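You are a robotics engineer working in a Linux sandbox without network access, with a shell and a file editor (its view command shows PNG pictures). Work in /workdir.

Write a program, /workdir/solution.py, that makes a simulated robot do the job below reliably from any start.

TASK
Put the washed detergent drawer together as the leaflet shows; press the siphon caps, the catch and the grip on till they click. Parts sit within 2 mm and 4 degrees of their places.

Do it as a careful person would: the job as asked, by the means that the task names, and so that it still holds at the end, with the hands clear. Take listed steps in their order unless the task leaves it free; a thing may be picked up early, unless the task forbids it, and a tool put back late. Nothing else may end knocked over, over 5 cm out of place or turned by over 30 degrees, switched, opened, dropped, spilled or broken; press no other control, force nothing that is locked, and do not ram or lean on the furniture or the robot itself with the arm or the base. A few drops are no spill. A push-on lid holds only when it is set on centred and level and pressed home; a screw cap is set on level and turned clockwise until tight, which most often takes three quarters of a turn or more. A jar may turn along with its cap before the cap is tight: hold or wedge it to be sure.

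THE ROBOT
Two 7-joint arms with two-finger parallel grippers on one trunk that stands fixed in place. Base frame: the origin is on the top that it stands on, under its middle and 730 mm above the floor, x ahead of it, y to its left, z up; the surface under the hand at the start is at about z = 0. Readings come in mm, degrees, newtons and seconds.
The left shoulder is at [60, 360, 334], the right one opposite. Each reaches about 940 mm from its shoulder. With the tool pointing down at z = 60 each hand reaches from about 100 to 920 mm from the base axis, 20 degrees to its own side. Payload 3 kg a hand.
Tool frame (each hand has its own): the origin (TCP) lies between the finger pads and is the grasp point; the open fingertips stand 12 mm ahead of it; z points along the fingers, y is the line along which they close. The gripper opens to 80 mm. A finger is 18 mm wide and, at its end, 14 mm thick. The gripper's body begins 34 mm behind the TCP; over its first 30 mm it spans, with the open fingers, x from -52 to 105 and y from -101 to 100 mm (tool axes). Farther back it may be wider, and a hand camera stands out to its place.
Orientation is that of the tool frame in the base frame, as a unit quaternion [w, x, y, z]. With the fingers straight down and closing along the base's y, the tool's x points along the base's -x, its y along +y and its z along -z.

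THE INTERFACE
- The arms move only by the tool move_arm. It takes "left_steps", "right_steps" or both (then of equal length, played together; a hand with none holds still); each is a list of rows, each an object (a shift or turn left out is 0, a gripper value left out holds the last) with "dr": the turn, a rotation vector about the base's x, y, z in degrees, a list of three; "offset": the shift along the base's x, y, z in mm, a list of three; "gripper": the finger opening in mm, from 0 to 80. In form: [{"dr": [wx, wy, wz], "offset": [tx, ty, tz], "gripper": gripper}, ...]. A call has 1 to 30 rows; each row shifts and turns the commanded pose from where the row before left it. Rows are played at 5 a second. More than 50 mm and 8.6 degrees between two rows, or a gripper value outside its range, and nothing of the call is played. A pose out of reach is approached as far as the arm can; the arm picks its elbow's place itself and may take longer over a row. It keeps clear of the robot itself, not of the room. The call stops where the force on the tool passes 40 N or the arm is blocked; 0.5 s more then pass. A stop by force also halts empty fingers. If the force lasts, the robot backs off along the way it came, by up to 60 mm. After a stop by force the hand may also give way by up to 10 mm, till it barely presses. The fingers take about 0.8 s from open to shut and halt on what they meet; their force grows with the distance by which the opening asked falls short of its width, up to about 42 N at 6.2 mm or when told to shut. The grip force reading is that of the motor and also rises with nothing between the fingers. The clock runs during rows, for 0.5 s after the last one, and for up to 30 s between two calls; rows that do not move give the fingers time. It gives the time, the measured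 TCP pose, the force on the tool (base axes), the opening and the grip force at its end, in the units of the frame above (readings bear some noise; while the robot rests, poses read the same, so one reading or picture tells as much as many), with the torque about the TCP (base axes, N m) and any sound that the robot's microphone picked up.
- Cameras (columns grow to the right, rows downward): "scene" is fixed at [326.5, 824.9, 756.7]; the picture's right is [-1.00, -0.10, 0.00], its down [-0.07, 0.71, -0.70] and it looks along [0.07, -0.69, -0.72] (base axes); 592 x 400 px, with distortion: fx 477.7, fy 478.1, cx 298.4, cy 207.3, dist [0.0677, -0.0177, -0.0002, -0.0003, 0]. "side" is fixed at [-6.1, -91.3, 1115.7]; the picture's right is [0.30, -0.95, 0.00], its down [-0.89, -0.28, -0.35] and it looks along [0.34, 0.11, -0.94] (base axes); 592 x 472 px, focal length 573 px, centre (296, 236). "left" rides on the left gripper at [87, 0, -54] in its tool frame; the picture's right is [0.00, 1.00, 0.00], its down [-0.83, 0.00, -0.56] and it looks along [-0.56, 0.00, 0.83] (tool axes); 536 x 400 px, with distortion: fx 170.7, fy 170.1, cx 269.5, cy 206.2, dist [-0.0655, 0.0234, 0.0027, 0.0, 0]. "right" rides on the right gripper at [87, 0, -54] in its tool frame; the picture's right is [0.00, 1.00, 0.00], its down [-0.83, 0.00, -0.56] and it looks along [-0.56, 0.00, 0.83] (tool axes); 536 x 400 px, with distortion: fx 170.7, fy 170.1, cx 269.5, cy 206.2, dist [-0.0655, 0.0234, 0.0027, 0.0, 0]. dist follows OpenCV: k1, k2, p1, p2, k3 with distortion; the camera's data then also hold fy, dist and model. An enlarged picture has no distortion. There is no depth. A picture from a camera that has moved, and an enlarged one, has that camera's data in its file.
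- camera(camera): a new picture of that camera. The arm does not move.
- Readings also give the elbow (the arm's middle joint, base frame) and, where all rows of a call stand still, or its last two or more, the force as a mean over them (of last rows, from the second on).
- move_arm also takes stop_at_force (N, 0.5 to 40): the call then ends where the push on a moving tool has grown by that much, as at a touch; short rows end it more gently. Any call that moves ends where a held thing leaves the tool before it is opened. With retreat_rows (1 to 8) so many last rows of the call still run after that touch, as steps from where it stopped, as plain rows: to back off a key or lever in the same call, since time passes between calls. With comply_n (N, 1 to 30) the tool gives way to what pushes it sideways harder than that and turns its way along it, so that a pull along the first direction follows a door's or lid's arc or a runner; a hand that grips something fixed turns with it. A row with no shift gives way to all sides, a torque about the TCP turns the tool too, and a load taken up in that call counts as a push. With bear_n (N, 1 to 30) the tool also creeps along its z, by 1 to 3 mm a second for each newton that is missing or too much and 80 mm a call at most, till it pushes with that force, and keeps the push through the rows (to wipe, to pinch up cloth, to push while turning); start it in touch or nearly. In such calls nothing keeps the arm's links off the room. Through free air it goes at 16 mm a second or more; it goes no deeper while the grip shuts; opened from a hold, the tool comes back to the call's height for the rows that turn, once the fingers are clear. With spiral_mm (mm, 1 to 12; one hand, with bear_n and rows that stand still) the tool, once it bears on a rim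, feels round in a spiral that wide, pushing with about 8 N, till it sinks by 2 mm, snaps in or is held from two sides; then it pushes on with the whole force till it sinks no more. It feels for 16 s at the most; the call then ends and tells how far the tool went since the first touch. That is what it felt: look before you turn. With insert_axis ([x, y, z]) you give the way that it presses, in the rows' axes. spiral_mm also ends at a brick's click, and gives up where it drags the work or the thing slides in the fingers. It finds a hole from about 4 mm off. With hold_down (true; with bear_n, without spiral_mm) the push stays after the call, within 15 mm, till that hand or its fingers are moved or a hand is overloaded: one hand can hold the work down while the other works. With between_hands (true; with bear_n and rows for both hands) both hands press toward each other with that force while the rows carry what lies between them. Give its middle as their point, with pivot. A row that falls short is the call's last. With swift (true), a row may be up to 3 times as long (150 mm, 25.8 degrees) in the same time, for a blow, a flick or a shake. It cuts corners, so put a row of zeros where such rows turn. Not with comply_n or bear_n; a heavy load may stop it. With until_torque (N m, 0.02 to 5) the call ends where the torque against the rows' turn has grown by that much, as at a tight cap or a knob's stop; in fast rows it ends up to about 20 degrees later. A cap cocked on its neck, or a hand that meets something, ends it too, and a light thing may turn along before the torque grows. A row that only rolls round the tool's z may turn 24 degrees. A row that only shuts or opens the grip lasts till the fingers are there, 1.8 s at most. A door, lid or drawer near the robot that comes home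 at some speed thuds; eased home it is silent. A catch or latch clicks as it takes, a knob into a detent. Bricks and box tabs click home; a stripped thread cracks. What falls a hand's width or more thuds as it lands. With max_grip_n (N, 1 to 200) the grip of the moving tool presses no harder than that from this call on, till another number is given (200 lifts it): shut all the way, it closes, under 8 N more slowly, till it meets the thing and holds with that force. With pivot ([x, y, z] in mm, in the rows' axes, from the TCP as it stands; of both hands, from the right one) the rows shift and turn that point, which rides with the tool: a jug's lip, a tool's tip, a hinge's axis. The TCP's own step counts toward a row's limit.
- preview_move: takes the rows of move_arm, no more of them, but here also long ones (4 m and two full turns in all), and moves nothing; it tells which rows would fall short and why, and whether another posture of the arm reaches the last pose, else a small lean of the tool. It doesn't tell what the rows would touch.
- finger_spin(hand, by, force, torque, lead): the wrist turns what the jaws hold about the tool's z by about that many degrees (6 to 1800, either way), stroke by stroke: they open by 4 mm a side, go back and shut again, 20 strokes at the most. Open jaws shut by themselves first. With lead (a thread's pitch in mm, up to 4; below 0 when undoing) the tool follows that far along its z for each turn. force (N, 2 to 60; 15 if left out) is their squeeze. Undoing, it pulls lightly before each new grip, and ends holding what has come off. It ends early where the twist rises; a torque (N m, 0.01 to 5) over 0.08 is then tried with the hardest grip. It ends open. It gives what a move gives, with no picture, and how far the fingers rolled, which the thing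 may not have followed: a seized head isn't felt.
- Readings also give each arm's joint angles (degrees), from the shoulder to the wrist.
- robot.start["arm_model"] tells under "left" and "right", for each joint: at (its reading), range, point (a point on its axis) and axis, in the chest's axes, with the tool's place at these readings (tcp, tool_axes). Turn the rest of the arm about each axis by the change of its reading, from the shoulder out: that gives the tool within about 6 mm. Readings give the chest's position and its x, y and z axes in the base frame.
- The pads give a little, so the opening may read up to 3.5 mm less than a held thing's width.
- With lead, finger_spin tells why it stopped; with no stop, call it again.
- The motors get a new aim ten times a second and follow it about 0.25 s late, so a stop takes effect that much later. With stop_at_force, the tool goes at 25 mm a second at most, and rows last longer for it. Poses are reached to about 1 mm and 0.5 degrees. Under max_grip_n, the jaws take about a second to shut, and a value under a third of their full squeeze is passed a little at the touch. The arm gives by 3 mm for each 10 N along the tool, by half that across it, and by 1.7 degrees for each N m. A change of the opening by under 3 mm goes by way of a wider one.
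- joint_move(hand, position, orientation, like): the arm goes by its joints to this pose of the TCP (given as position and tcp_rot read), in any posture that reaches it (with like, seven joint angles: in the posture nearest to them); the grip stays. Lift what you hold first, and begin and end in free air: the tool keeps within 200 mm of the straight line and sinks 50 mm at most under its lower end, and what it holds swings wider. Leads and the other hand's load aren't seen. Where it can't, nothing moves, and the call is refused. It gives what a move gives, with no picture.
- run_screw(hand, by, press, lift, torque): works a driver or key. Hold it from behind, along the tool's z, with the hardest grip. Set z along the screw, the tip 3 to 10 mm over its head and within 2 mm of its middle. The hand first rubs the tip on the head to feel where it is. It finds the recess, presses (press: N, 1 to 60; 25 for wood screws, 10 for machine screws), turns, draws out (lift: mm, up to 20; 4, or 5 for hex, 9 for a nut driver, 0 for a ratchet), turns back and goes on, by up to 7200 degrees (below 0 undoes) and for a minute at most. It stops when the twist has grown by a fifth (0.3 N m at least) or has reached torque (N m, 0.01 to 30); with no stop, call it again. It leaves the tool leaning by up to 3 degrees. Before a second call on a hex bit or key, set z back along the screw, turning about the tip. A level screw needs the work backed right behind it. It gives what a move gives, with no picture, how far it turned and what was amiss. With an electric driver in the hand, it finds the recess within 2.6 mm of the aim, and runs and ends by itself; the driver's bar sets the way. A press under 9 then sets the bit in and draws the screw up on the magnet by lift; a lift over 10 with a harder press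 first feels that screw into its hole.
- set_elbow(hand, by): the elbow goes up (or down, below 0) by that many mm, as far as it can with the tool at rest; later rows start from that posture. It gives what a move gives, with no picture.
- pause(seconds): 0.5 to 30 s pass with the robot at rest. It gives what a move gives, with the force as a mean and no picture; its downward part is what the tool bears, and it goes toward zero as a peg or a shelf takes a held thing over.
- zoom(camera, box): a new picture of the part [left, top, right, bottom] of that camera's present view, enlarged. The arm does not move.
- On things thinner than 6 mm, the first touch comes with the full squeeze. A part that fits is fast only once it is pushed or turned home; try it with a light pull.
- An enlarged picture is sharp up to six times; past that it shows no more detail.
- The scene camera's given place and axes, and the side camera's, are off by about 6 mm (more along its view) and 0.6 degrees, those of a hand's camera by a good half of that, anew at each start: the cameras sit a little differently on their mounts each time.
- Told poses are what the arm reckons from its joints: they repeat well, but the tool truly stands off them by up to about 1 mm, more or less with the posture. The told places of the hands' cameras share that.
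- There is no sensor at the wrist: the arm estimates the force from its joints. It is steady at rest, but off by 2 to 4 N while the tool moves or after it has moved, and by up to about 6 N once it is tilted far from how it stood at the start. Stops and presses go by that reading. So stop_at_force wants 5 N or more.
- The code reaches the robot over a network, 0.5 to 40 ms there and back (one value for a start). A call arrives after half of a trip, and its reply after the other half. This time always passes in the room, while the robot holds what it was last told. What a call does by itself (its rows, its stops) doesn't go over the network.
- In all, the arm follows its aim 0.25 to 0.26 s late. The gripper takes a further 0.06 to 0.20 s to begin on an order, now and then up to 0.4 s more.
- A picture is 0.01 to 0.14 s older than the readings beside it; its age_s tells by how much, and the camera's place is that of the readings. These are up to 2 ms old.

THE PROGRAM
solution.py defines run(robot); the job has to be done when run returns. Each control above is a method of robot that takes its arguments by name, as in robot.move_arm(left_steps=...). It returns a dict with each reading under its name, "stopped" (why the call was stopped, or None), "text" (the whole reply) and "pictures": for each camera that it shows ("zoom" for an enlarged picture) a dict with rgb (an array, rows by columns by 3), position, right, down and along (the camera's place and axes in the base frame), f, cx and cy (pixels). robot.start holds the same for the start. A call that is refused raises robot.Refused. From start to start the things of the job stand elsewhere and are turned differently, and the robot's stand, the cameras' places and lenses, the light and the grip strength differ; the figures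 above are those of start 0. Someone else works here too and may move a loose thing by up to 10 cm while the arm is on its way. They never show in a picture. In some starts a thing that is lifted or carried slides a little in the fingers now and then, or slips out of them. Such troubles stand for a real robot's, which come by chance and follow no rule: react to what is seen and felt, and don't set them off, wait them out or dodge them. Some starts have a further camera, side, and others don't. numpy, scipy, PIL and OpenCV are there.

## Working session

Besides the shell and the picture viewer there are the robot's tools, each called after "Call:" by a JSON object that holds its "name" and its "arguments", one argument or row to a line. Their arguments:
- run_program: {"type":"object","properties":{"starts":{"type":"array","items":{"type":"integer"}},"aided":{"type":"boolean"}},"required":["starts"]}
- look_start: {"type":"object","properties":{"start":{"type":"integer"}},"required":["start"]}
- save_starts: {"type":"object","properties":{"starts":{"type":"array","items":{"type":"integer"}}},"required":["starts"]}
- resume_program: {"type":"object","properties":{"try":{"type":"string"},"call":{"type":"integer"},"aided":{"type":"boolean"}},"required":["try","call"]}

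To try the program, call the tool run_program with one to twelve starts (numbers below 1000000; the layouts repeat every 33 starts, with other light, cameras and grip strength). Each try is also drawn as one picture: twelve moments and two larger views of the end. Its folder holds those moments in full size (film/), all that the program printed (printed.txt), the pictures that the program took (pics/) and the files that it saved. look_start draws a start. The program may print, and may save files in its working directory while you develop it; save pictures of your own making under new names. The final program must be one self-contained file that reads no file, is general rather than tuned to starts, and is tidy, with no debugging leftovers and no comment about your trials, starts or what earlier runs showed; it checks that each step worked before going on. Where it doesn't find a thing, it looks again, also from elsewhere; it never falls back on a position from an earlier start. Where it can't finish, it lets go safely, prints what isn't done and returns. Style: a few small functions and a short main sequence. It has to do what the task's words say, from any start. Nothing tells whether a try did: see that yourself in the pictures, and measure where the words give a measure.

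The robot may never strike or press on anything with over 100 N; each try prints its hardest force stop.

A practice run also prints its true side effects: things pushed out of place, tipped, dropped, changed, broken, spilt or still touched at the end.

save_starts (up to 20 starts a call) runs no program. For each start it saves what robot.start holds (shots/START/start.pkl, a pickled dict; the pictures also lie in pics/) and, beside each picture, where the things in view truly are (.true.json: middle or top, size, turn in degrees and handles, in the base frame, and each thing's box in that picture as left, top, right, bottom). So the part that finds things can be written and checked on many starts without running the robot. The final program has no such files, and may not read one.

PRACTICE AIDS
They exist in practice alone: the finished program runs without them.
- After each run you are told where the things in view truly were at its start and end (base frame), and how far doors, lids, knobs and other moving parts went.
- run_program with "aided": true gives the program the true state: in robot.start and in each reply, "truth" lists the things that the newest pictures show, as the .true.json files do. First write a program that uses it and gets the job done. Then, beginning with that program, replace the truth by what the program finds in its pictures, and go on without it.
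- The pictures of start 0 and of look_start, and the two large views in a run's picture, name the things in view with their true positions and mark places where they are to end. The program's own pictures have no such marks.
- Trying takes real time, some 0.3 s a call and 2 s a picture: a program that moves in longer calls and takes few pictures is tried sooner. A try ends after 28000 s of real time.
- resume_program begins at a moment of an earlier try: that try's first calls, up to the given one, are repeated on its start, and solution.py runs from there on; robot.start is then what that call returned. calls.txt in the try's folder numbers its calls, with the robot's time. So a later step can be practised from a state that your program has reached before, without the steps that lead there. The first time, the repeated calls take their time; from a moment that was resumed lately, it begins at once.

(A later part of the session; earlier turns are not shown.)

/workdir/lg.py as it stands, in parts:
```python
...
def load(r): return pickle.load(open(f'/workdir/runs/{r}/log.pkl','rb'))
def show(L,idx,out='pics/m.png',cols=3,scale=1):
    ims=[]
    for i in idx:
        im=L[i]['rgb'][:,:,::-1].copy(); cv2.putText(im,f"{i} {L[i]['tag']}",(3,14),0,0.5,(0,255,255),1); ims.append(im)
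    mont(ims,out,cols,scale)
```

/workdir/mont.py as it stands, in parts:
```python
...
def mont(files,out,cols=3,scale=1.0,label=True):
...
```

```bash
cd /workdir && cat src/c_arm.py src/d_motion.py
```

```text
# ---------------------------------------------------------------- the arms' kinematics and outline

LINKS = [(Z, (0, 0, 0)), (Y, (0, 0, 0)), (Z, (0, 0, 0)), (Y, (82.5, 0, 316)),
         (Z, (-82.5, 0, 384)), (Y, (0, 0, 0)), (Z, (-88, 0, 207))]
LINK_BALLS = [
    [ball(0, -25, -75, 58), ball(0, -62, 0, 66)],
    [ball(0, 62, 0, 66), ball(0, 25, 75, 58), ball(0, 0, 140, 58), ball(0, 0, 195, 56)],
    [ball(10, 5, 245, 55), ball(50, 30, 285, 54), ball(82.5, 55, 316, 57)],
    [ball(0, -55, 0, 57), ball(-45, -28, 42, 54), ball(-82.5, 0, 100, 56)],
    [ball(0, 0, -228, 56), ball(0, 32, -170, 44), ball(0, 62, -115, 36), ball(0, 72, -60, 40), ball(0, 75, 0, 54)],
    [ball(0, -5, 0, 52), ball(-88, 0, -36, 47), ball(-88, 0, 20, 48), ball(-88, 0, 75, 47)]]
FOOT = [block((-140, 20), (-78, 78), (-334, -322), 14), ball(0, 0, -300, 76), ball(-70, 0, -295, 80),
        ball(-10, 0, -245, 70), ball(0, 0, -195, 58), ball(0, 0, -150, 58), ball(0, 0, -115, 58)]
MAST = [ball(0, 0, 22, 54), block((-100, 72), (-26, 26), (40, 98))] + [
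    ball(-0.2 * h, 0, 98 + h, 24) for h in range(15, 700, 30)]
EASY_POSTURE = np.array([0, -10, 0, 135, 0, 55, -30])
DOWN = turn(Y, 180)


def finger_blocks(opening):
    half = opening / 2
    return [block((-width, width), (side * (half + inner), side * (half + outer)), zs)
            for width, inner, outer, zs in ((9, 0, 14, (-6, 12)), (10, 6, 21, (-18, -6)), (10.5, 4, 27, (-34, -18)))
            for side in SIDES]


PALM = [block((-20, 20), (-101, 101), (-60, -34), 3), block((-31, 31), (-103, 103), (-130, -55), 3),
        block((-52, -20), (-20, 20), (-85, -42), 3), block((72, 105), (-14, 14), (-78, -42), 3),
        block((30, 90), (-7, 7), (-105, -72), 3)]


def link_poses(shoulder, joints):
    """The poses of the seven links for each row of joint angles; the last is the tool's."""
    pose, poses = shoulder, []
    for (axis, offset), angle in zip(LINKS, np.asarray(joints, float).T):
        pose = pose @ shift(*offset) @ turn(axis, angle)
        poses.append(pose)
    return poses


def postures(shoulder, limits, tool):
    """Joint angles within the limits that give the tool this pose, with the last joint sampled."""
    last, wrist_side, shoulder_side = np.array(list(product(np.arange(*limits[6], 4), SIDES, SIDES))).T
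    wrist = inv(shoulder) @ tool @ turn(Z, -last) @ inv(shift(*LINKS[6][1]))
    back = inv(wrist)[:, :3, 3]
    upper, fore = np.array(LINKS[3][1]), np.array(LINKS[4][1])
    with np.errstate(invalid='ignore'):
        bend = np.arccos(((back ** 2).sum(1) - upper @ upper - fore @ fore) / (2 * norm(upper) * norm(fore)))
        elbow = np.degrees(bend + np.arctan2(upper[X], upper[Z]) - np.arctan2(fore[X], fore[Z]))
        plain = -(turn(Y, -elbow)[:, :3, :3] @ upper + fore)
        roll = 90 + wrist_side * np.degrees(np.arccos(-back[:, Y] / plain[:, X]))
    pitch = np.degrees(np.arctan2(plain[:, X] * np.cos(np.radians(roll)), plain[:, Z])
                       - np.arctan2(back[:, X], back[:, Z]))
    rest = wrist @ turn(Y, -pitch) @ turn(Z, -roll) @ turn(Y, -elbow)
    first = np.degrees([np.arctan2(shoulder_side * rest[:, Y, Z], shoulder_side * rest[:, X, Z]),
                        shoulder_side * np.arccos(rest[:, Z, Z].clip(-1, 1)),
                        np.arctan2(shoulder_side * rest[:, Z, Y], -shoulder_side * rest[:, Z, X])])
    joints = np.column_stack([(np.column_stack([*first, elbow, roll, pitch]) + 180) % 360 - 180, last])
    return joints[slack(limits, joints) >= 0]


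def slack(limits, joints):
    return np.minimum(joints - limits[:, 0], limits[:, 1] - joints).min(-1)


def follow(shoulder, joints, tool):
    """The postures that these turn into when the tool goes to a pose nearby."""
    for _ in range(4):
        links = link_poses(shoulder, joints)
        axes = np.stack([link[:, :3, axis] for link, (axis, _) in zip(links, LINKS)], 1)
        levers = np.stack([(links[-1] - link)[:, :3, 3] for link in links], 1)
        effect = np.concatenate([np.radians(np.cross(axes, levers)), axes], 2)
        error = step_between(links[-1], tool)[..., None]
        joints = joints + (effect @ np.linalg.solve(effect.swapaxes(1, 2) @ effect + 1e-3 * np.eye(6), error))[..., 0]
    return joints


# ---------------------------------------------------------------- moving the arms

class Bench:
    """The robot, and where everything is believed to be."""

    def __init__(self, robot):
        self.robot, self.readings = robot, dict(robot.start)
        self.arms = [Arm(self, 'left'), Arm(self, 'right')]
        self.poses = {}
        self.room = [block((-900, 1500), (-1500, 1500), (-100, 0))]

    def call(self, control, **arguments):
        reply = getattr(self.robot, control)(**arguments)
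        self.readings.update(reply)
        return reply

    def obstacles(self, *but):
        things = [placed(pose, thing.shape.blocks) for thing, pose in self.poses.items() if thing not in but]
        return np.vstack([placed(np.eye(4), self.room)] + things)


class Arm:
    REST = np.array([0, -30, 0, 120, 0, 90, 0.])

    def __init__(self, bench, name):
        self.bench, self.name = bench, name
        model = bench.readings['arm_model'][name]
        self.signs = np.where(np.arange(7) % 2, 1, np.sign(model['axis'][0][Z]))
        self.limits = np.sort(np.array(model['range']) * self.signs[:, None])
        self.shoulder = shift(*np.add(bench.readings['chest position'], model['point'][0]))
        self.lens = bench.readings['pictures'][name]
        self.told_mount = inv(self.tool) @ camera_pose(self.lens)
        self.mount = self.told_mount
        self.load, self.hold = None, None           # what is held, and its pose in the tool frame

    def read(self, what):
        return np.array(self.bench.readings[f'{self.name}_{what}'])

    @property
    def other(self):
        return next(arm for arm in self.bench.arms if arm is not self)

    @property
    def joints(self):
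        return self.read('joint angles') * self.signs

    @property
    def opening(self):
        return float(self.read('grip_width'))

    @property
    def tool(self):
        pose = shift(*self.read('position'))
        pose[:3, :3] = Rotation.from_quat(np.roll(self.read('tcp_rot'), -1)).as_matrix()
        return pose

    def hand(self, tools, opening=None, load=None):
        """The blocks of the hand at these poses, with a load (thing, pose in the tool frame) or what it holds now."""
        blocks = [placed(tools, PALM + finger_blocks(self.opening if opening is None else opening))]
        thing, hold = load or (self.load, self.hold)
        if thing:
            blocks.append(placed(tools @ hold, thing.shape.blocks))
        return np.concatenate(blocks, -2)

    def outline(self):
        links = link_poses(self.shoulder, self.joints)
        return np.vstack([placed(self.shoulder, FOOT), *map(placed, links, LINK_BALLS), self.hand(links[-1])])

    def clearance(self, joints, obstacles, **hand):
        """For each posture, the arm's distance from the obstacles and from the robot itself."""
        links = link_poses(self.shoulder, joints)
        limbs = [*map(placed, links, LINK_BALLS), self.hand(links[-1], **hand)]
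        foot = placed(np.tile(self.shoulder, (len(joints), 1, 1)), FOOT)
        own = gap(np.concatenate(limbs[4:], 1), np.concatenate([foot, limbs[0], limbs[1][:, :2]], 1))
        limbs = np.concatenate(limbs[2:], 1)
        others = gap(limbs, np.vstack([self.other.outline(), placed(np.eye(4), MAST)]))
        return gap(limbs, obstacles), np.minimum(own, others)

    def strain(self, joints):
        """How awkward each posture is, and how far from the present one."""
        return (norm((joints - EASY_POSTURE) * [0.5, 0.3, 1, 0.3, 1, 0.3, 0.2], axis=-1) / 100
                + norm(joints - self.joints, axis=-1) / 300 + 5 / (1 + slack(self.limits, joints).clip(0)))

    def reach(self, stroke, obstacles, **hand):
        """The cost and posture at the stroke's first pose from which the tool best goes through the others."""
        joints = postures(self.shoulder, self.limits, stroke[-1])
        cost = np.zeros(len(joints))
        for tool in reversed(stroke):
            if not len(joints):
                break
            joints = follow(self.shoulder, joints, tool)
            free, own = self.clearance(joints, obstacles, **hand)
            missed = abs(link_poses(self.shoulder, joints)[-1] - tool).max((1, 2))
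            good = (free > 0.5) & (own > 5) & (slack(self.limits, joints) > 2) & (missed < 0.5)
            joints, cost = joints[good], np.maximum(cost, self.strain(joints) + (30 - own) ** 2 / 100)[good]
        return (cost.min(), joints[cost.argmin()]) if len(joints) else (np.inf, None)

    def route(self, goal):
        """Postures that lead to the goal by clear straight moves of the joints."""
        obstacles, ends, random = self.bench.obstacles(), np.array([self.joints, goal]), np.random.default_rng(0)
        at_ends = np.array(self.clearance(ends, obstacles))

        def clear(joints):
            need = at_ends[..., None] - 2 + 0.4 * norm(joints - ends[:, None], axis=2)
            return (np.array(self.clearance(joints, obstacles)) > need.min(1).clip(None, 20)).all(0)

        vias = ends[0] + random.uniform(-0.1, 1.1, (150, 1)).clip(0, 1) * (ends[1] - ends[0])
        vias += random.uniform(0, 1, (150, 1)) * ((self.REST - vias) * random.uniform(0, 1, (150, 7))
                                                  + random.normal(0, 20, (150, 7)))
        nodes = np.vstack([ends, vias[clear(vias) & (slack(self.limits, vias) > 5)]])
        lengths = norm(nodes[:, None] - nodes, axis=2) + 40
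        for _ in range(300):
            towards, path = dijkstra(lengths, indices=1, return_predecessors=True)[1], [0]
            while towards[path[-1]] >= 0:
                a, b = path[-1], towards[path[-1]]
                if not clear(np.linspace(nodes[a], nodes[b], int(lengths[a, b] / 3))).all():
                    lengths[a, b] = lengths[b, a] = np.inf
                    break
                path.append(b)
            if path[-1] == 1:
                return nodes[path[1:]]
        raise Failed(f'the {self.name} arm has no clear way')

    def go(self, goal):
        """Moves through free air into a posture."""
        if abs(goal - self.joints).max() < 1:
            return
        for joints in self.route(goal):
            tool = link_poses(self.shoulder, joints)[-1]
            try:
                reply = self.bench.call('joint_move', hand=self.name, position=tool[:3, 3].tolist(),
                                        orientation=np.roll(Rotation.from_matrix(tool[:3, :3]).as_quat(), 1).tolist(),
                                        like=(joints * self.signs).tolist())
            except self.bench.robot.Refused as why:
                raise Failed(f'the {self.name} arm could not move: {why}') from why
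            if reply['stopped']:
                raise Failed(reply['stopped'])

    def rows(self, goal, pace):
        step = step_between(self.tool, goal)
        count = int(np.clip(np.ceil(max(norm(step[:3]) / pace, norm(step[3:]) / 8)), 1, 28))
        return [{'offset': (step[:3] / count).tolist(), 'dr': (step[3:] / count).tolist()}] * count

    def play(self, rows, **options):
        return self.bench.call('move_arm', **{self.name + '_steps': rows}, **options)

    def slide(self, goal, pace=20, **options):
        """Moves the tool straight to a pose."""
        return self.play(self.rows(goal, pace), **options)

    def open(self, width):
        return self.play([{'gripper': float(np.clip(width, 0, 80))}])

    def picture(self, points=None):
        """A view from the hand's camera, enlarged to the given points if there are any."""
        if points is None:
            return View(self, self.bench.robot.camera(camera=self.name)['pictures'][self.name])
        size = np.array(self.lens['rgb'].shape[1::-1])
        pixels = project(self.lens, carry(inv(self.tool @ self.mount), points))
        low = (pixels.min(0) - 10).clip(0, size - 30)
        high = (pixels.max(0) + 10).clip(low + 30, size)
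        reply = self.bench.robot.zoom(camera=self.name, box=[int(v) for v in (*low, *high)])
        return View(self, reply['pictures']['zoom'])

    def viewpoints(self, points, preference=lambda sight: 0):
        """Costs and postures from which the camera sees the points, best first."""
        middle, obstacles, found = points.mean(0), self.bench.obstacles(), []
        near = max(190, 1.5 * norm(points - middle, axis=1).max())
        screens = np.vstack([obstacles, placed(np.eye(4), MAST), placed(self.shoulder, FOOT), self.other.outline()])
        screens = screens[(abs(screens[:, :3] - middle) > np.ptp(points, axis=0) / 2).any(1)]
        for yaw, (far, lean) in product(range(0, 360, 30), ((1, 0), (1.1, -15), (1.5, -15), (1.3, 20), (2, 0))):
            tool = turn(Z, yaw) @ DOWN @ turn(Y, lean)
            camera = tool @ self.mount
            eye = middle - near * far * camera[:3, Z]
            hidden = screened((points + middle) / 2, eye, screens).mean()
            joints = postures(self.shoulder, self.limits, shift(*eye - camera[:3, 3]) @ tool)[::3]
            found += zip(self.strain(joints) + 2 * far + 6 * hidden + preference(camera[:3, Z]), joints)
        found.sort(key=lambda option: option[0])
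        for first in range(0, len(found), 50):
            batch = found[first:first + 50]
            free = np.minimum(*self.clearance(np.array([joints for _, joints in batch]), obstacles))
            yield from (option for option, distance in zip(batch, free) if distance > 25)
```

```bash
cd /workdir && cat src/e_vision.py src/x_collect.py fake.py tr.py mont.py lg.py meas.py
```

```text
# ---------------------------------------------------------------- seeing

def camera_pose(picture):
    pose = shift(*picture['position'])
    pose[:3, :3] = Rotation.from_matrix(np.column_stack([picture[k] for k in ('right', 'down', 'along')])).as_matrix()
    return pose


def project(picture, points):
    """Pixels of points given in the camera's frame."""
    flat = points[..., :2] / points[..., 2:].clip(1, None)
    if 'dist' in picture:
        k1, k2, p1, p2, k3 = picture['dist']
        r2 = (flat ** 2).sum(-1, keepdims=True).clip(None, 6)
        flat = flat * (1 + r2 * (k1 + r2 * (k2 + r2 * k3)) + 2 * flat.clip(-3, 3) @ [[p2], [p1]]) + r2 * [p2, p1]
    return flat * [picture['f'], picture.get('fy', picture['f'])] + [picture['cx'] - 0.5, picture['cy'] - 0.5]


class View:
    def __init__(self, arm, picture):
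        self.arm, self.picture = arm, picture
        self.tool = camera_pose(picture) @ inv(arm.told_mount)


import pickle,time
NAMES={'detergent drawer body':BODY,'leaflet':LEAFLET,'long divider':LONG,'short divider':SHORT,'liquid gate':GATE,'filling cover':COVER,'front panel':PANEL,'pull grip':GRIP,'release catch':CATCH}
def true_poses(truth):
    out={}; caps=[STEPS[3],STEPS[4]]
    for t in truth:
        th=NAMES.get(t['name']) or caps.pop(0)
        tilt=-35.9 if th is LEAFLET else (90 if t['tilt']>45 else 0)
        out[th]=shift(*t['centre'])@turn(Z,t['yaw'])@turn(X,tilt)@shift(*-th.shape.middle)
    if SHORT in out: out[RACK]=shift(*out[SHORT][:2,3])
    return out
def run(robot):
    b=Bench(robot); b.poses=true_poses(robot.start['truth']); rx,ry=b.poses[RACK][:2,3]; log=[]
    b.room+=[block((rx+400,rx+600),(-1500,1500),(0,1500)),block((-900,1500),(ry+370,ry+600),(0,1500))]
    def keep(v,tag): log.append(dict(v.picture,cam=v.arm.name,tag=tag,state={k:x for k,x in b.readings.items() if k.startswith(('left','right'))}))
    def go(arm,q):
        t=time.time()
        try: arm.go(q)
        except Failed as e: print('FAIL',q.round(),e); return False
        if abs(arm.joints-q).max()>8: print('drift',q.round(),arm.joints.round())
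        return True
    t0=time.time()
    for arm in b.arms: arm.slide(shift(-40,0,60)@arm.tool,40)
    for arm in b.arms[::-1]: go(arm,arm.REST)
    for arm in b.arms:
        s=1 if arm.name=='left' else -1
        for x,y,yaw in((330,330,0),(560,330,165),(400,60,40)) if s>0 else ((330,480,0),(560,380,165),(400,140,40)):
            tool=turn(Z,-s*yaw if yaw<90 else 180-s*(yaw-180))@DOWN@turn(Y,15); tool=shift(*np.array([x,s*y,480])-(tool@arm.mount)[:3,3])@tool
            c,q=arm.reach([tool],b.obstacles())
            if q is None: print('no survey',x,y); continue
            if go(arm,q): keep(arm.picture(),'survey')
        for th in [BODY]+[t for t in STEPS if (b.poses[t][1,3]>0)==(s>0)]:
            pts=carry(b.poses[th],th.shape.bounds); seen=[]
            for k in range(3 if th is BODY else 2):
                for n,(c,q) in enumerate(arm.viewpoints(pts,lambda d:sum(8*max(0,d@e-0.7) for e in seen))):
                    if n>2: break
                    if go(arm,q): keep(arm.picture(pts),th.name); seen.append((arm.tool@arm.mount)[:3,2]); break
                else: print('no view',th.name)
        go(arm,arm.REST)
    if abs(ry-325)<1 and abs(b.poses[BODY][0,3]-278)<2:
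        arm=b.arms[1]; go(arm,arm.reach([shift(350,-100,200)@DOWN],b.obstacles())[1]); out=[]
        def rd(tag):
            p0=arm.tool[:3,3]; v=arm.picture(); out.append(f"{tag} t={b.readings['t']} read {p0} cam {(v.picture['position']+v.tool[:3,:3]@[-87,0,54]).round(1)} rot {step_between(DOWN,v.tool)[3:].round(2)} F {arm.read('ft_force')}")
        rd('go'); rd('again'); b.call('pause',seconds=1); rd('pause'); b.call('pause',seconds=2); rd('pause')
        for d in ([.3,0,0],[.3,0,0],[.3,0,0],[-.5,0,0],[0,.5,0],[0,.5,0],[0,0,0],[0,0,-10],[0,0,0],[0,0,-20],[0,0,0],[0,0,30],[0,0,0]):
            arm.play([{'offset':d}]); rd(str(d))
        for d in (.2,.2,-.2): arm.play([{'dr':[0,0,d]}]); rd('yaw %s'%d)
        open('steps.txt','w').write('\n'.join(out))
    print('time',round(time.time()-t0),round(time.process_time()))
    pickle.dump((log,robot.start),open('log.pkl','wb'))
import pickle,numpy as np,time,sys
from tr import *
ns={}; exec(open('solution.py').read(),ns)
class R:
    class Refused(Exception): pass
    def __init__(s,n): s.start=start(n); s.start['truth']=truth(n); s.n=0
    def joint_move(s,hand,position,orientation,like): s.n+=1; return {'stopped':None,hand+'_position':position,hand+'_tcp_rot':orientation,hand+'_joint angles':like}
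    def move_arm(s,**k): return {'stopped':None}
    def camera(s,camera): return s.start
    def zoom(s,camera,box): return {'pictures':{'zoom':s.start['pictures'][camera]}}
for n in map(int,sys.argv[1:]):
    r=R(n); ns['run'](r); print(n,r.n)
import json,glob,pickle
def truth(s):
    T={}
    for f in sorted(glob.glob(f'/workdir/shots/{s}/pics/*.true.json')):
        for t in json.load(open(f))['things']:
            T[(t['name'],tuple(t['centre']))]=t
    return sorted(T.values(),key=lambda t:t['name'])
def start(s): return pickle.load(open(f'/workdir/shots/{s}/start.pkl','rb'))
import sys,cv2,numpy as np
def mont(files,out,cols=3,scale=1.0,label=True):
    ims=[cv2.imread(f) if isinstance(f,str) else f for f in files]
    h=max(i.shape[0] for i in ims); w=max(i.shape[1] for i in ims)
    o=[]
    for f,i in zip(files,ims):
        c=np.zeros((h,w,3),np.uint8); c[:i.shape[0],:i.shape[1]]=i
        c=cv2.resize(c,None,fx=scale,fy=scale,interpolation=cv2.INTER_AREA if scale<1 else cv2.INTER_CUBIC)
        if label and isinstance(f,str): cv2.putText(c,f.split('/')[-1][:-4],(3,14),0,0.45,(0,255,255),1)
        o.append(c)
    while len(o)%cols: o.append(np.zeros_like(o[0]))
    cv2.imwrite(out,np.vstack([np.hstack(o[i:i+cols]) for i in range(0,len(o),cols)]))
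if __name__=='__main__':
    mont(sys.argv[4:],sys.argv[1],int(sys.argv[2]),float(sys.argv[3]))
import pickle,sys,cv2
from mont import mont
def load(r): return pickle.load(open(f'/workdir/runs/{r}/log.pkl','rb'))
def show(L,idx,out='pics/m.png',cols=3,scale=1):
    ims=[]
    for i in idx:
        im=L[i]['rgb'][:,:,::-1].copy(); cv2.putText(im,f"{i} {L[i]['tag']}",(3,14),0,0.5,(0,255,255),1); ims.append(im)
    mont(ims,out,cols,scale)
"""offline: fit shape parameters of convex-solid models to edges in many views"""
import numpy as np, cv2
from scipy.spatial import ConvexHull
from scipy.spatial.transform import Rotation as Rot
from scipy.optimize import least_squares
from geo import project
from mont import mont
def box(x0,x1,y0,y1,z0,z1): return np.array([[x,y,z] for x in(x0,x1) for y in(y0,y1) for z in(z0,z1)],float)
def cyl(x,y,r,z0,z1,r1=None,n=24):
    a=np.arange(n)*2*np.pi/n; r1=r if r1 is None else r1
    return np.array([[x+q*np.cos(t),y+q*np.sin(t),z] for z,q in((z0,r),(z1,r1)) for t in a])
def topo(V):
    h=ConvexHull(V); E=[]
    for i,s in enumerate(h.simplices):
        for k,j in enumerate(h.neighbors[i]):
            if j>i and h.equations[i,:3]@h.equations[j,:3]<0.9999: E.append((*np.delete(s,k),h.equations[i,:3],h.equations[j,:3]))
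    return np.unique(h.equations.round(6),axis=0),E
def hidden(P,eye,planes):
    out=np.zeros(len(P),bool); D=eye-P
    for pl in planes:
        a=P@pl[:,:3].T+pl[:,3]+0.02; b=D@pl[:,:3].T; b=np.where(abs(b)<1e-9,1e-9,b); t=-a/b
        t0=np.where(b<0,t,0).max(1).clip(0); t1=np.where(b>0,t,1).min(1); out|=t0<t1
    return out
def samples(S,eye,step):
    T=[topo(V) for V in S]; off=np.cumsum([0]+[len(V) for V in S]); A=np.vstack(S); r=[]
    for k,(pl,E) in enumerate(T):
        for a,b,n1,n2 in E:
            v=eye-S[k][a]; f1,f2=n1@v>0,n2@v>0
            if not(f1 or f2) or (n1@n2>0.9 and f1==f2): continue
            n=max(1,int(np.linalg.norm(S[k][a]-S[k][b])/step))
            r+=[(a+off[k],b+off[k],(i+.5)/n) for i in range(n)]
    r=np.array(r); a,b,t=r[:,0].astype(int),r[:,1].astype(int),r[:,2:]
    ok=~hidden(A[a]*(1-t)+A[b]*t,eye,[p for p,_ in T])
    return a[ok],b[ok],t[ok]
def cam(p,m,d):
    R=np.stack([p['right'],p['down'],p['along']],1); u,_,vt=np.linalg.svd(R); R=u@vt; R2=R@Rot.from_rotvec(m[3:],degrees=True).as_matrix()
    return dict(p,position=p['position']+R@m[:3]+d,right=R2[:,0],down=R2[:,1],along=R2[:,2],cx=p['cx']+HALF,cy=p['cy']+HALF)
HALF=-0.5
def search(im,q,n,k):
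    s=np.arange(-k-1,k+1.01,0.5); tg=n[:,::-1]*[1,-1]; pr=0
    for w in(-2,-1,0,1,2):
        g=(q[:,None]+s[None,:,None]*n[:,None]+w*tg[:,None]).astype(np.float32); pr=pr+cv2.remap(im,g[...,0],g[...,1],cv2.INTER_LINEAR)/5
    g=np.linalg.norm(pr[:,2:]-pr[:,:-2],axis=2); s=s[1:-1]
    pk=(g[:,1:-1]>=g[:,:-2])&(g[:,1:-1]>g[:,2:]); sc=np.sqrt(g[:,1:-1])*pk*np.exp(-.5*(s[1:-1]/(0.7*k))**2); j=sc.argmax(1)+1; i=np.arange(len(q))
    a,b,c=g[i,j-1],g[i,j],g[i,j+1]
    return s[j]+0.25*((a-c)/(a-2*b+c-1e-9)).clip(-1,1),b*(sc.max(1)>0)
class Fit:
    def __init__(s,views,shape,par,pose,mount=None,step=2.5):
        s.v=views; s.shape=shape; s.par=dict(par); s.pose=np.array(pose,float); s.m=np.zeros(6) if mount is None else np.array(mount,float); s.d=np.zeros((99,3)); s.step=step
        keys=[tuple(np.round(p['position']/8)) for p in views]; s.g=[]; U=[]
        for p in views:
            j=[i for i,u in enumerate(U) if np.linalg.norm(u-p['position'])<3]
            if not j: U.append(p['position']); j=[len(U)-1]
            s.g.append(j[0])
        s.d=np.zeros((len(U),3)); s.im=[cv2.GaussianBlur(np.sqrt(p['rgb'].astype(np.float32))*16,(0,0),0.7) for p in views]
    def R(s,pose): return Rot.from_euler('z',pose[3],degrees=True).as_matrix()
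    def pts(s,i):
        c=cam(s.v[i],s.m,s.d[s.g[i]]); R=s.R(s.pose); S=s.shape(**s.par); a,b,t=samples(S,R.T@(c['position']-s.pose[:3]),s.step); A=np.vstack(S)@R.T+s.pose[:3]
        P=A[a]*(1-t)+A[b]*t; q=project(c,P); d=project(c,P+(A[b]-A[a])*1e-3)-q; d/=np.linalg.norm(d,axis=1,keepdims=True); H,W=s.im[i].shape[:2]
        ok=(q>4).all(1)&(q<[W-5,H-5]).all(1); return a[ok],b[ok],t[ok],q[ok],(d[:,::-1]*[1,-1])[ok]
    def run(s,ks,free=(),mount=False,sd=0.4):
        for k in ks:
            M=[]
            for i in range(len(s.v)):
                a,b,t,q,n=s.pts(i)
                if not len(q): continue
                o,g=search(s.im[i],q,n,k); ok=g>3; M.append((i,a[ok],b[ok],t[ok],(q+o[:,None]*n)[ok],n[ok],np.minimum(g[ok]/12,1)))
            def un(x):
                return x[:4],(x[4:10] if mount else s.m),dict(s.par,**dict(zip(free,x[10:]))),x[10+len(free):].reshape(-1,3)
            x0=np.r_[s.pose,s.m,[s.par[f] for f in free],s.d.ravel()]
            def res(x):
                pose,m,par,d=un(x); A=np.vstack(s.shape(**par))@s.R(pose).T+pose[:3]
                return np.concatenate([((project(cam(s.v[i],m,d[s.g[i]]),A[a]*(1-t)+A[b]*t)-q)*n).sum(1) for i,a,b,t,q,n,w in M])
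            w0=np.concatenate([m[-1] for m in M]); x=x0.copy(); r0=res(x); J=np.stack([(res(x+e*1e-3)-r0)/1e-3 for e in np.eye(len(x))],1)
            pw=np.r_[.01,.01,5,.01,[1/3]*3,[1/.35]*3,[.3]*len(free),[1/sd]*s.d.size]*4; pm=x0.copy(); pm[4:10]=0; pm[10+len(free):]=0; pm[2]=getattr(s,'z',0)
            for it in range(8):
                r=r0+J@(x-x0); w=w0/(1+(r/max(.5,k/4))**2); x=x-np.linalg.solve(J.T@(J*w[:,None])+np.diag(pw**2),J.T@(w*r)+pw**2*(x-pm))
            s.pose,s.m,s.par,s.d=un(x)
        print('med',np.median(abs(r)).round(2),'pose',s.pose.round(2),'m',s.m.round(2),'d',abs(s.d).max(0).round(2),{f:round(float(s.par[f]),2) for f in free})
    def draw(s,idx,out='pics/m.png',cols=3,sc=1.2):
        ims=[]
        for i in idx:
            im=cv2.resize(s.v[i]['rgb'][:,:,::-1],None,fx=sc,fy=sc,interpolation=cv2.INTER_CUBIC)
            for q in s.pts(i)[3]: cv2.circle(im,tuple((((q+.5)*sc-.5)*16).round().astype(int)),12,(0,255,255) if 'catch' in s.v[i]['tag'] else (0,0,255),-1,cv2.LINE_AA,4)
            ims.append(im)
        if out: mont(ims,out,cols)
        return ims
```

```bash
cd /workdir && ls runs runs/008_start42 && python3 -c "
from lg import *
L,S=load('008_start42')
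print([(i,l['cam'],l['tag']) for i,l in enumerate(L)])
print(S.keys()); print(S['truth'])
show(L,[i for i,l in enumerate(L) if l['tag']=='survey'],cols=3)
"
```

```text
runs:
003_start0
004_start9
005_start12
005_start27
006_start12
007_start9
008_start35
008_start37
008_start42
008_start44
008_start50
008_start52
008_start57
008_start59
008_start63
008_start65

runs/008_start42:
calls.txt
film
film.png
log.pkl
pics
printed.txt
solution.py
steps.txt
[(0, 'left', 'survey'), (1, 'left', 'survey'), (2, 'left', 'survey'), (3, 'left', 'drawer body'), (4, 'left', 'drawer body'), (5, 'left', 'drawer body'), (6, 'left', 'long divider'), (7, 'left', 'long divider'), (8, 'left', 'short divider'), (9, 'left', 'short divider'), (10, 'left', 'liquid gate'), (11, 'left', 'liquid gate'), (12, 'right', 'survey'), (13, 'right', 'survey'), (14, 'right', 'survey'), (15, 'right', 'drawer body'), (16, 'right', 'drawer body'), (17, 'right', 'drawer body'), (18, 'right', 'blue siphon cap'), (19, 'right', 'blue siphon cap'), (20, 'right', 'green siphon cap'), (21, 'right', 'green siphon cap'), (22, 'right', 'filling cover'), (23, 'right', 'filling cover'), (24, 'right', 'release catch'), (25, 'right', 'release catch'), (26, 'right', 'front panel'), (27, 'right', 'front panel'), (28, 'right', 'pull grip'), (29, 'right', 'pull grip')]
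dict_keys(['stopped', 'text', 't', 'left_position', 'left_tcp_rot', 'left_ft_force', 'left_wrist_torque', 'left_grip_width', 'left_gripper_force', 'left_joint angles', 'left_elbow', 'right_position', 'right_tcp_rot', 'right_ft_force', 'right_wrist_torque', 'right_grip_width', 'right_gripper_force', 'right_joint angles', 'right_elbow', 'chest position', 'chest axes', 'truth', 'pictures', 'arm_model'])
[{'name': 'detergent drawer body', 'centre': [292.0, -27.0, 28.0], 'size': [276.0, 156.0, 55.0], 'yaw': -5.0, 'tilt': 0, 'foot_top_z': [0.0, 55.0]}, {'name': 'long divider', 'centre': [225.0, 259.0, 26.0], 'size': [233.0, 14.0, 51.0], 'yaw': 90.0, 'tilt': 0, 'foot_top_z': [0.0, 51.0]}, {'name': 'short divider', 'centre': [348.0, 325.0, 29.0], 'size': [61.0, 4.0, 47.0], 'yaw': -90.0, 'tilt': 0, 'foot_top_z': [6.0, 53.0]}, {'name': 'liquid gate', 'centre': [288.0, 325.0, 37.0], 'size': [67.0, 4.0, 62.0], 'yaw': -90.0, 'tilt': 0, 'foot_top_z': [6.0, 68.0]}, {'name': 'filling cover', 'centre': [335.0, -324.0, 11.0], 'size': [233.0, 61.0, 22.0], 'yaw': -90.0, 'tilt': 0, 'foot_top_z': [0.0, 22.0]}, {'name': 'front panel', 'centre': [563.0, -237.0, 41.0], 'size': [22.0, 168.0, 81.0], 'yaw': -41.0, 'tilt': 0, 'foot_top_z': [0.0, 81.0]}, {'name': 'siphon cap', 'centre': [444.0, -361.0, 20.0], 'size': [24.0, 24.0, 40.0], 'yaw': 30.0, 'tilt': 0, 'foot_top_z': [0.0, 40.0]}, {'name': 'siphon cap', 'centre': [184.0, -443.0, 20.0], 'size': [24.0, 24.0, 40.0], 'yaw': 173.0, 'tilt': 0, 'foot_top_z': [0.0, 40.0]}, {'name': 'pull grip', 'centre': [424.0, -243.0, 8.0], 'size': [37.0, 110.0, 16.0], 'yaw': 3.0, 'tilt': 0, 'foot_top_z': [0.0, 16.0]}, {'name': 'release catch', 'centre': [138.0, -204.0, 15.0], 'size': [22.0, 26.0, 30.0], 'yaw': -64.0, 'tilt': 0, 'foot_top_z': [0.0, 30.0]}, {'name':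 'leaflet', 'centre': [625.0, 93.0, 133.0], 'size': [420.0, 193.0, 265.0], 'yaw': -91.0, 'tilt': 0, 'foot_top_z': [0.0, 265.0]}]
```

View /workdir/pics/m.png

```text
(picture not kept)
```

View /workdir/start0/pics/000_scene.png

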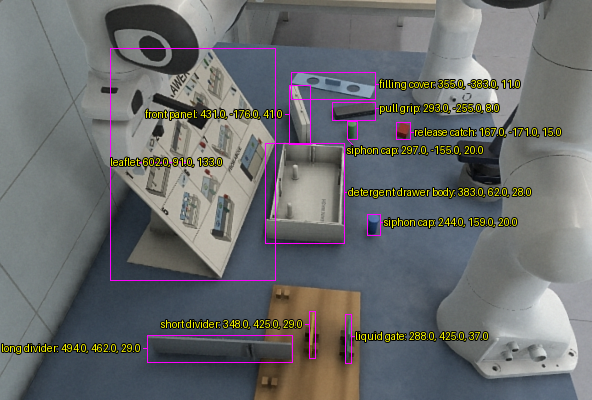

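```bash
cd /workdir && python3 -c "
from lg import *
L,S=load('008_start42')
show(L,[i for i,l in enumerate(L) if l['tag']!='survey'],cols=6,scale=0.55)
print([l['rgb'].shape for l in L])
import glob
ims=[]
for r in sorted(glob.glob('runs/008_*')):
    L,S=load(r[5:])
    sv=[l for l in L if l['tag']=='survey']
    print(r,len(sv),list(S['pictures']))
    for k in (0,3):
        im=sv[k]['rgb'][:,:,::-1].copy(); cv2.putText(im,r[-2:],(3,20),0,0.8,(0,255,255),2); ims.append(im)
mont(ims,'pics/m2.png',4,0.8)
"
```

```text
[(400, 536, 3), (400, 536, 3), (400, 536, 3), (396, 536, 3), (396, 536, 3), (396, 536, 3), (396, 536, 3), (396, 536, 3), (396, 536, 3), (396, 536, 3), (396, 536, 3), (396, 536, 3), (400, 536, 3), (400, 536, 3), (400, 536, 3), (396, 536, 3), (396, 536, 3), (396, 536, 3), (396, 536, 3), (396, 536, 3), (396, 536, 3), (396, 536, 3), (396, 536, 3), (396, 536, 3), (396, 536, 3), (396, 536, 3), (396, 536, 3), (396, 536, 3), (396, 536, 3), (396, 536, 3)]
runs/008_start35 6 ['scene', 'right', 'left', 'side']
runs/008_start37 6 ['scene', 'right', 'left', 'side']
runs/008_start42 6 ['scene', 'right', 'left', 'side']
runs/008_start44 6 ['scene', 'right', 'left', 'side']
runs/008_start50 6 ['scene', 'right', 'left', 'side']
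runs/008_start52 6 ['scene', 'right', 'left', 'side']
runs/008_start57 6 ['scene', 'right', 'left', 'side']
runs/008_start59 6 ['scene', 'right', 'left', 'side']
runs/008_start63 6 ['scene', 'right', 'left', 'side']
runs/008_start65 6 ['scene', 'right', 'left', 'side']
```

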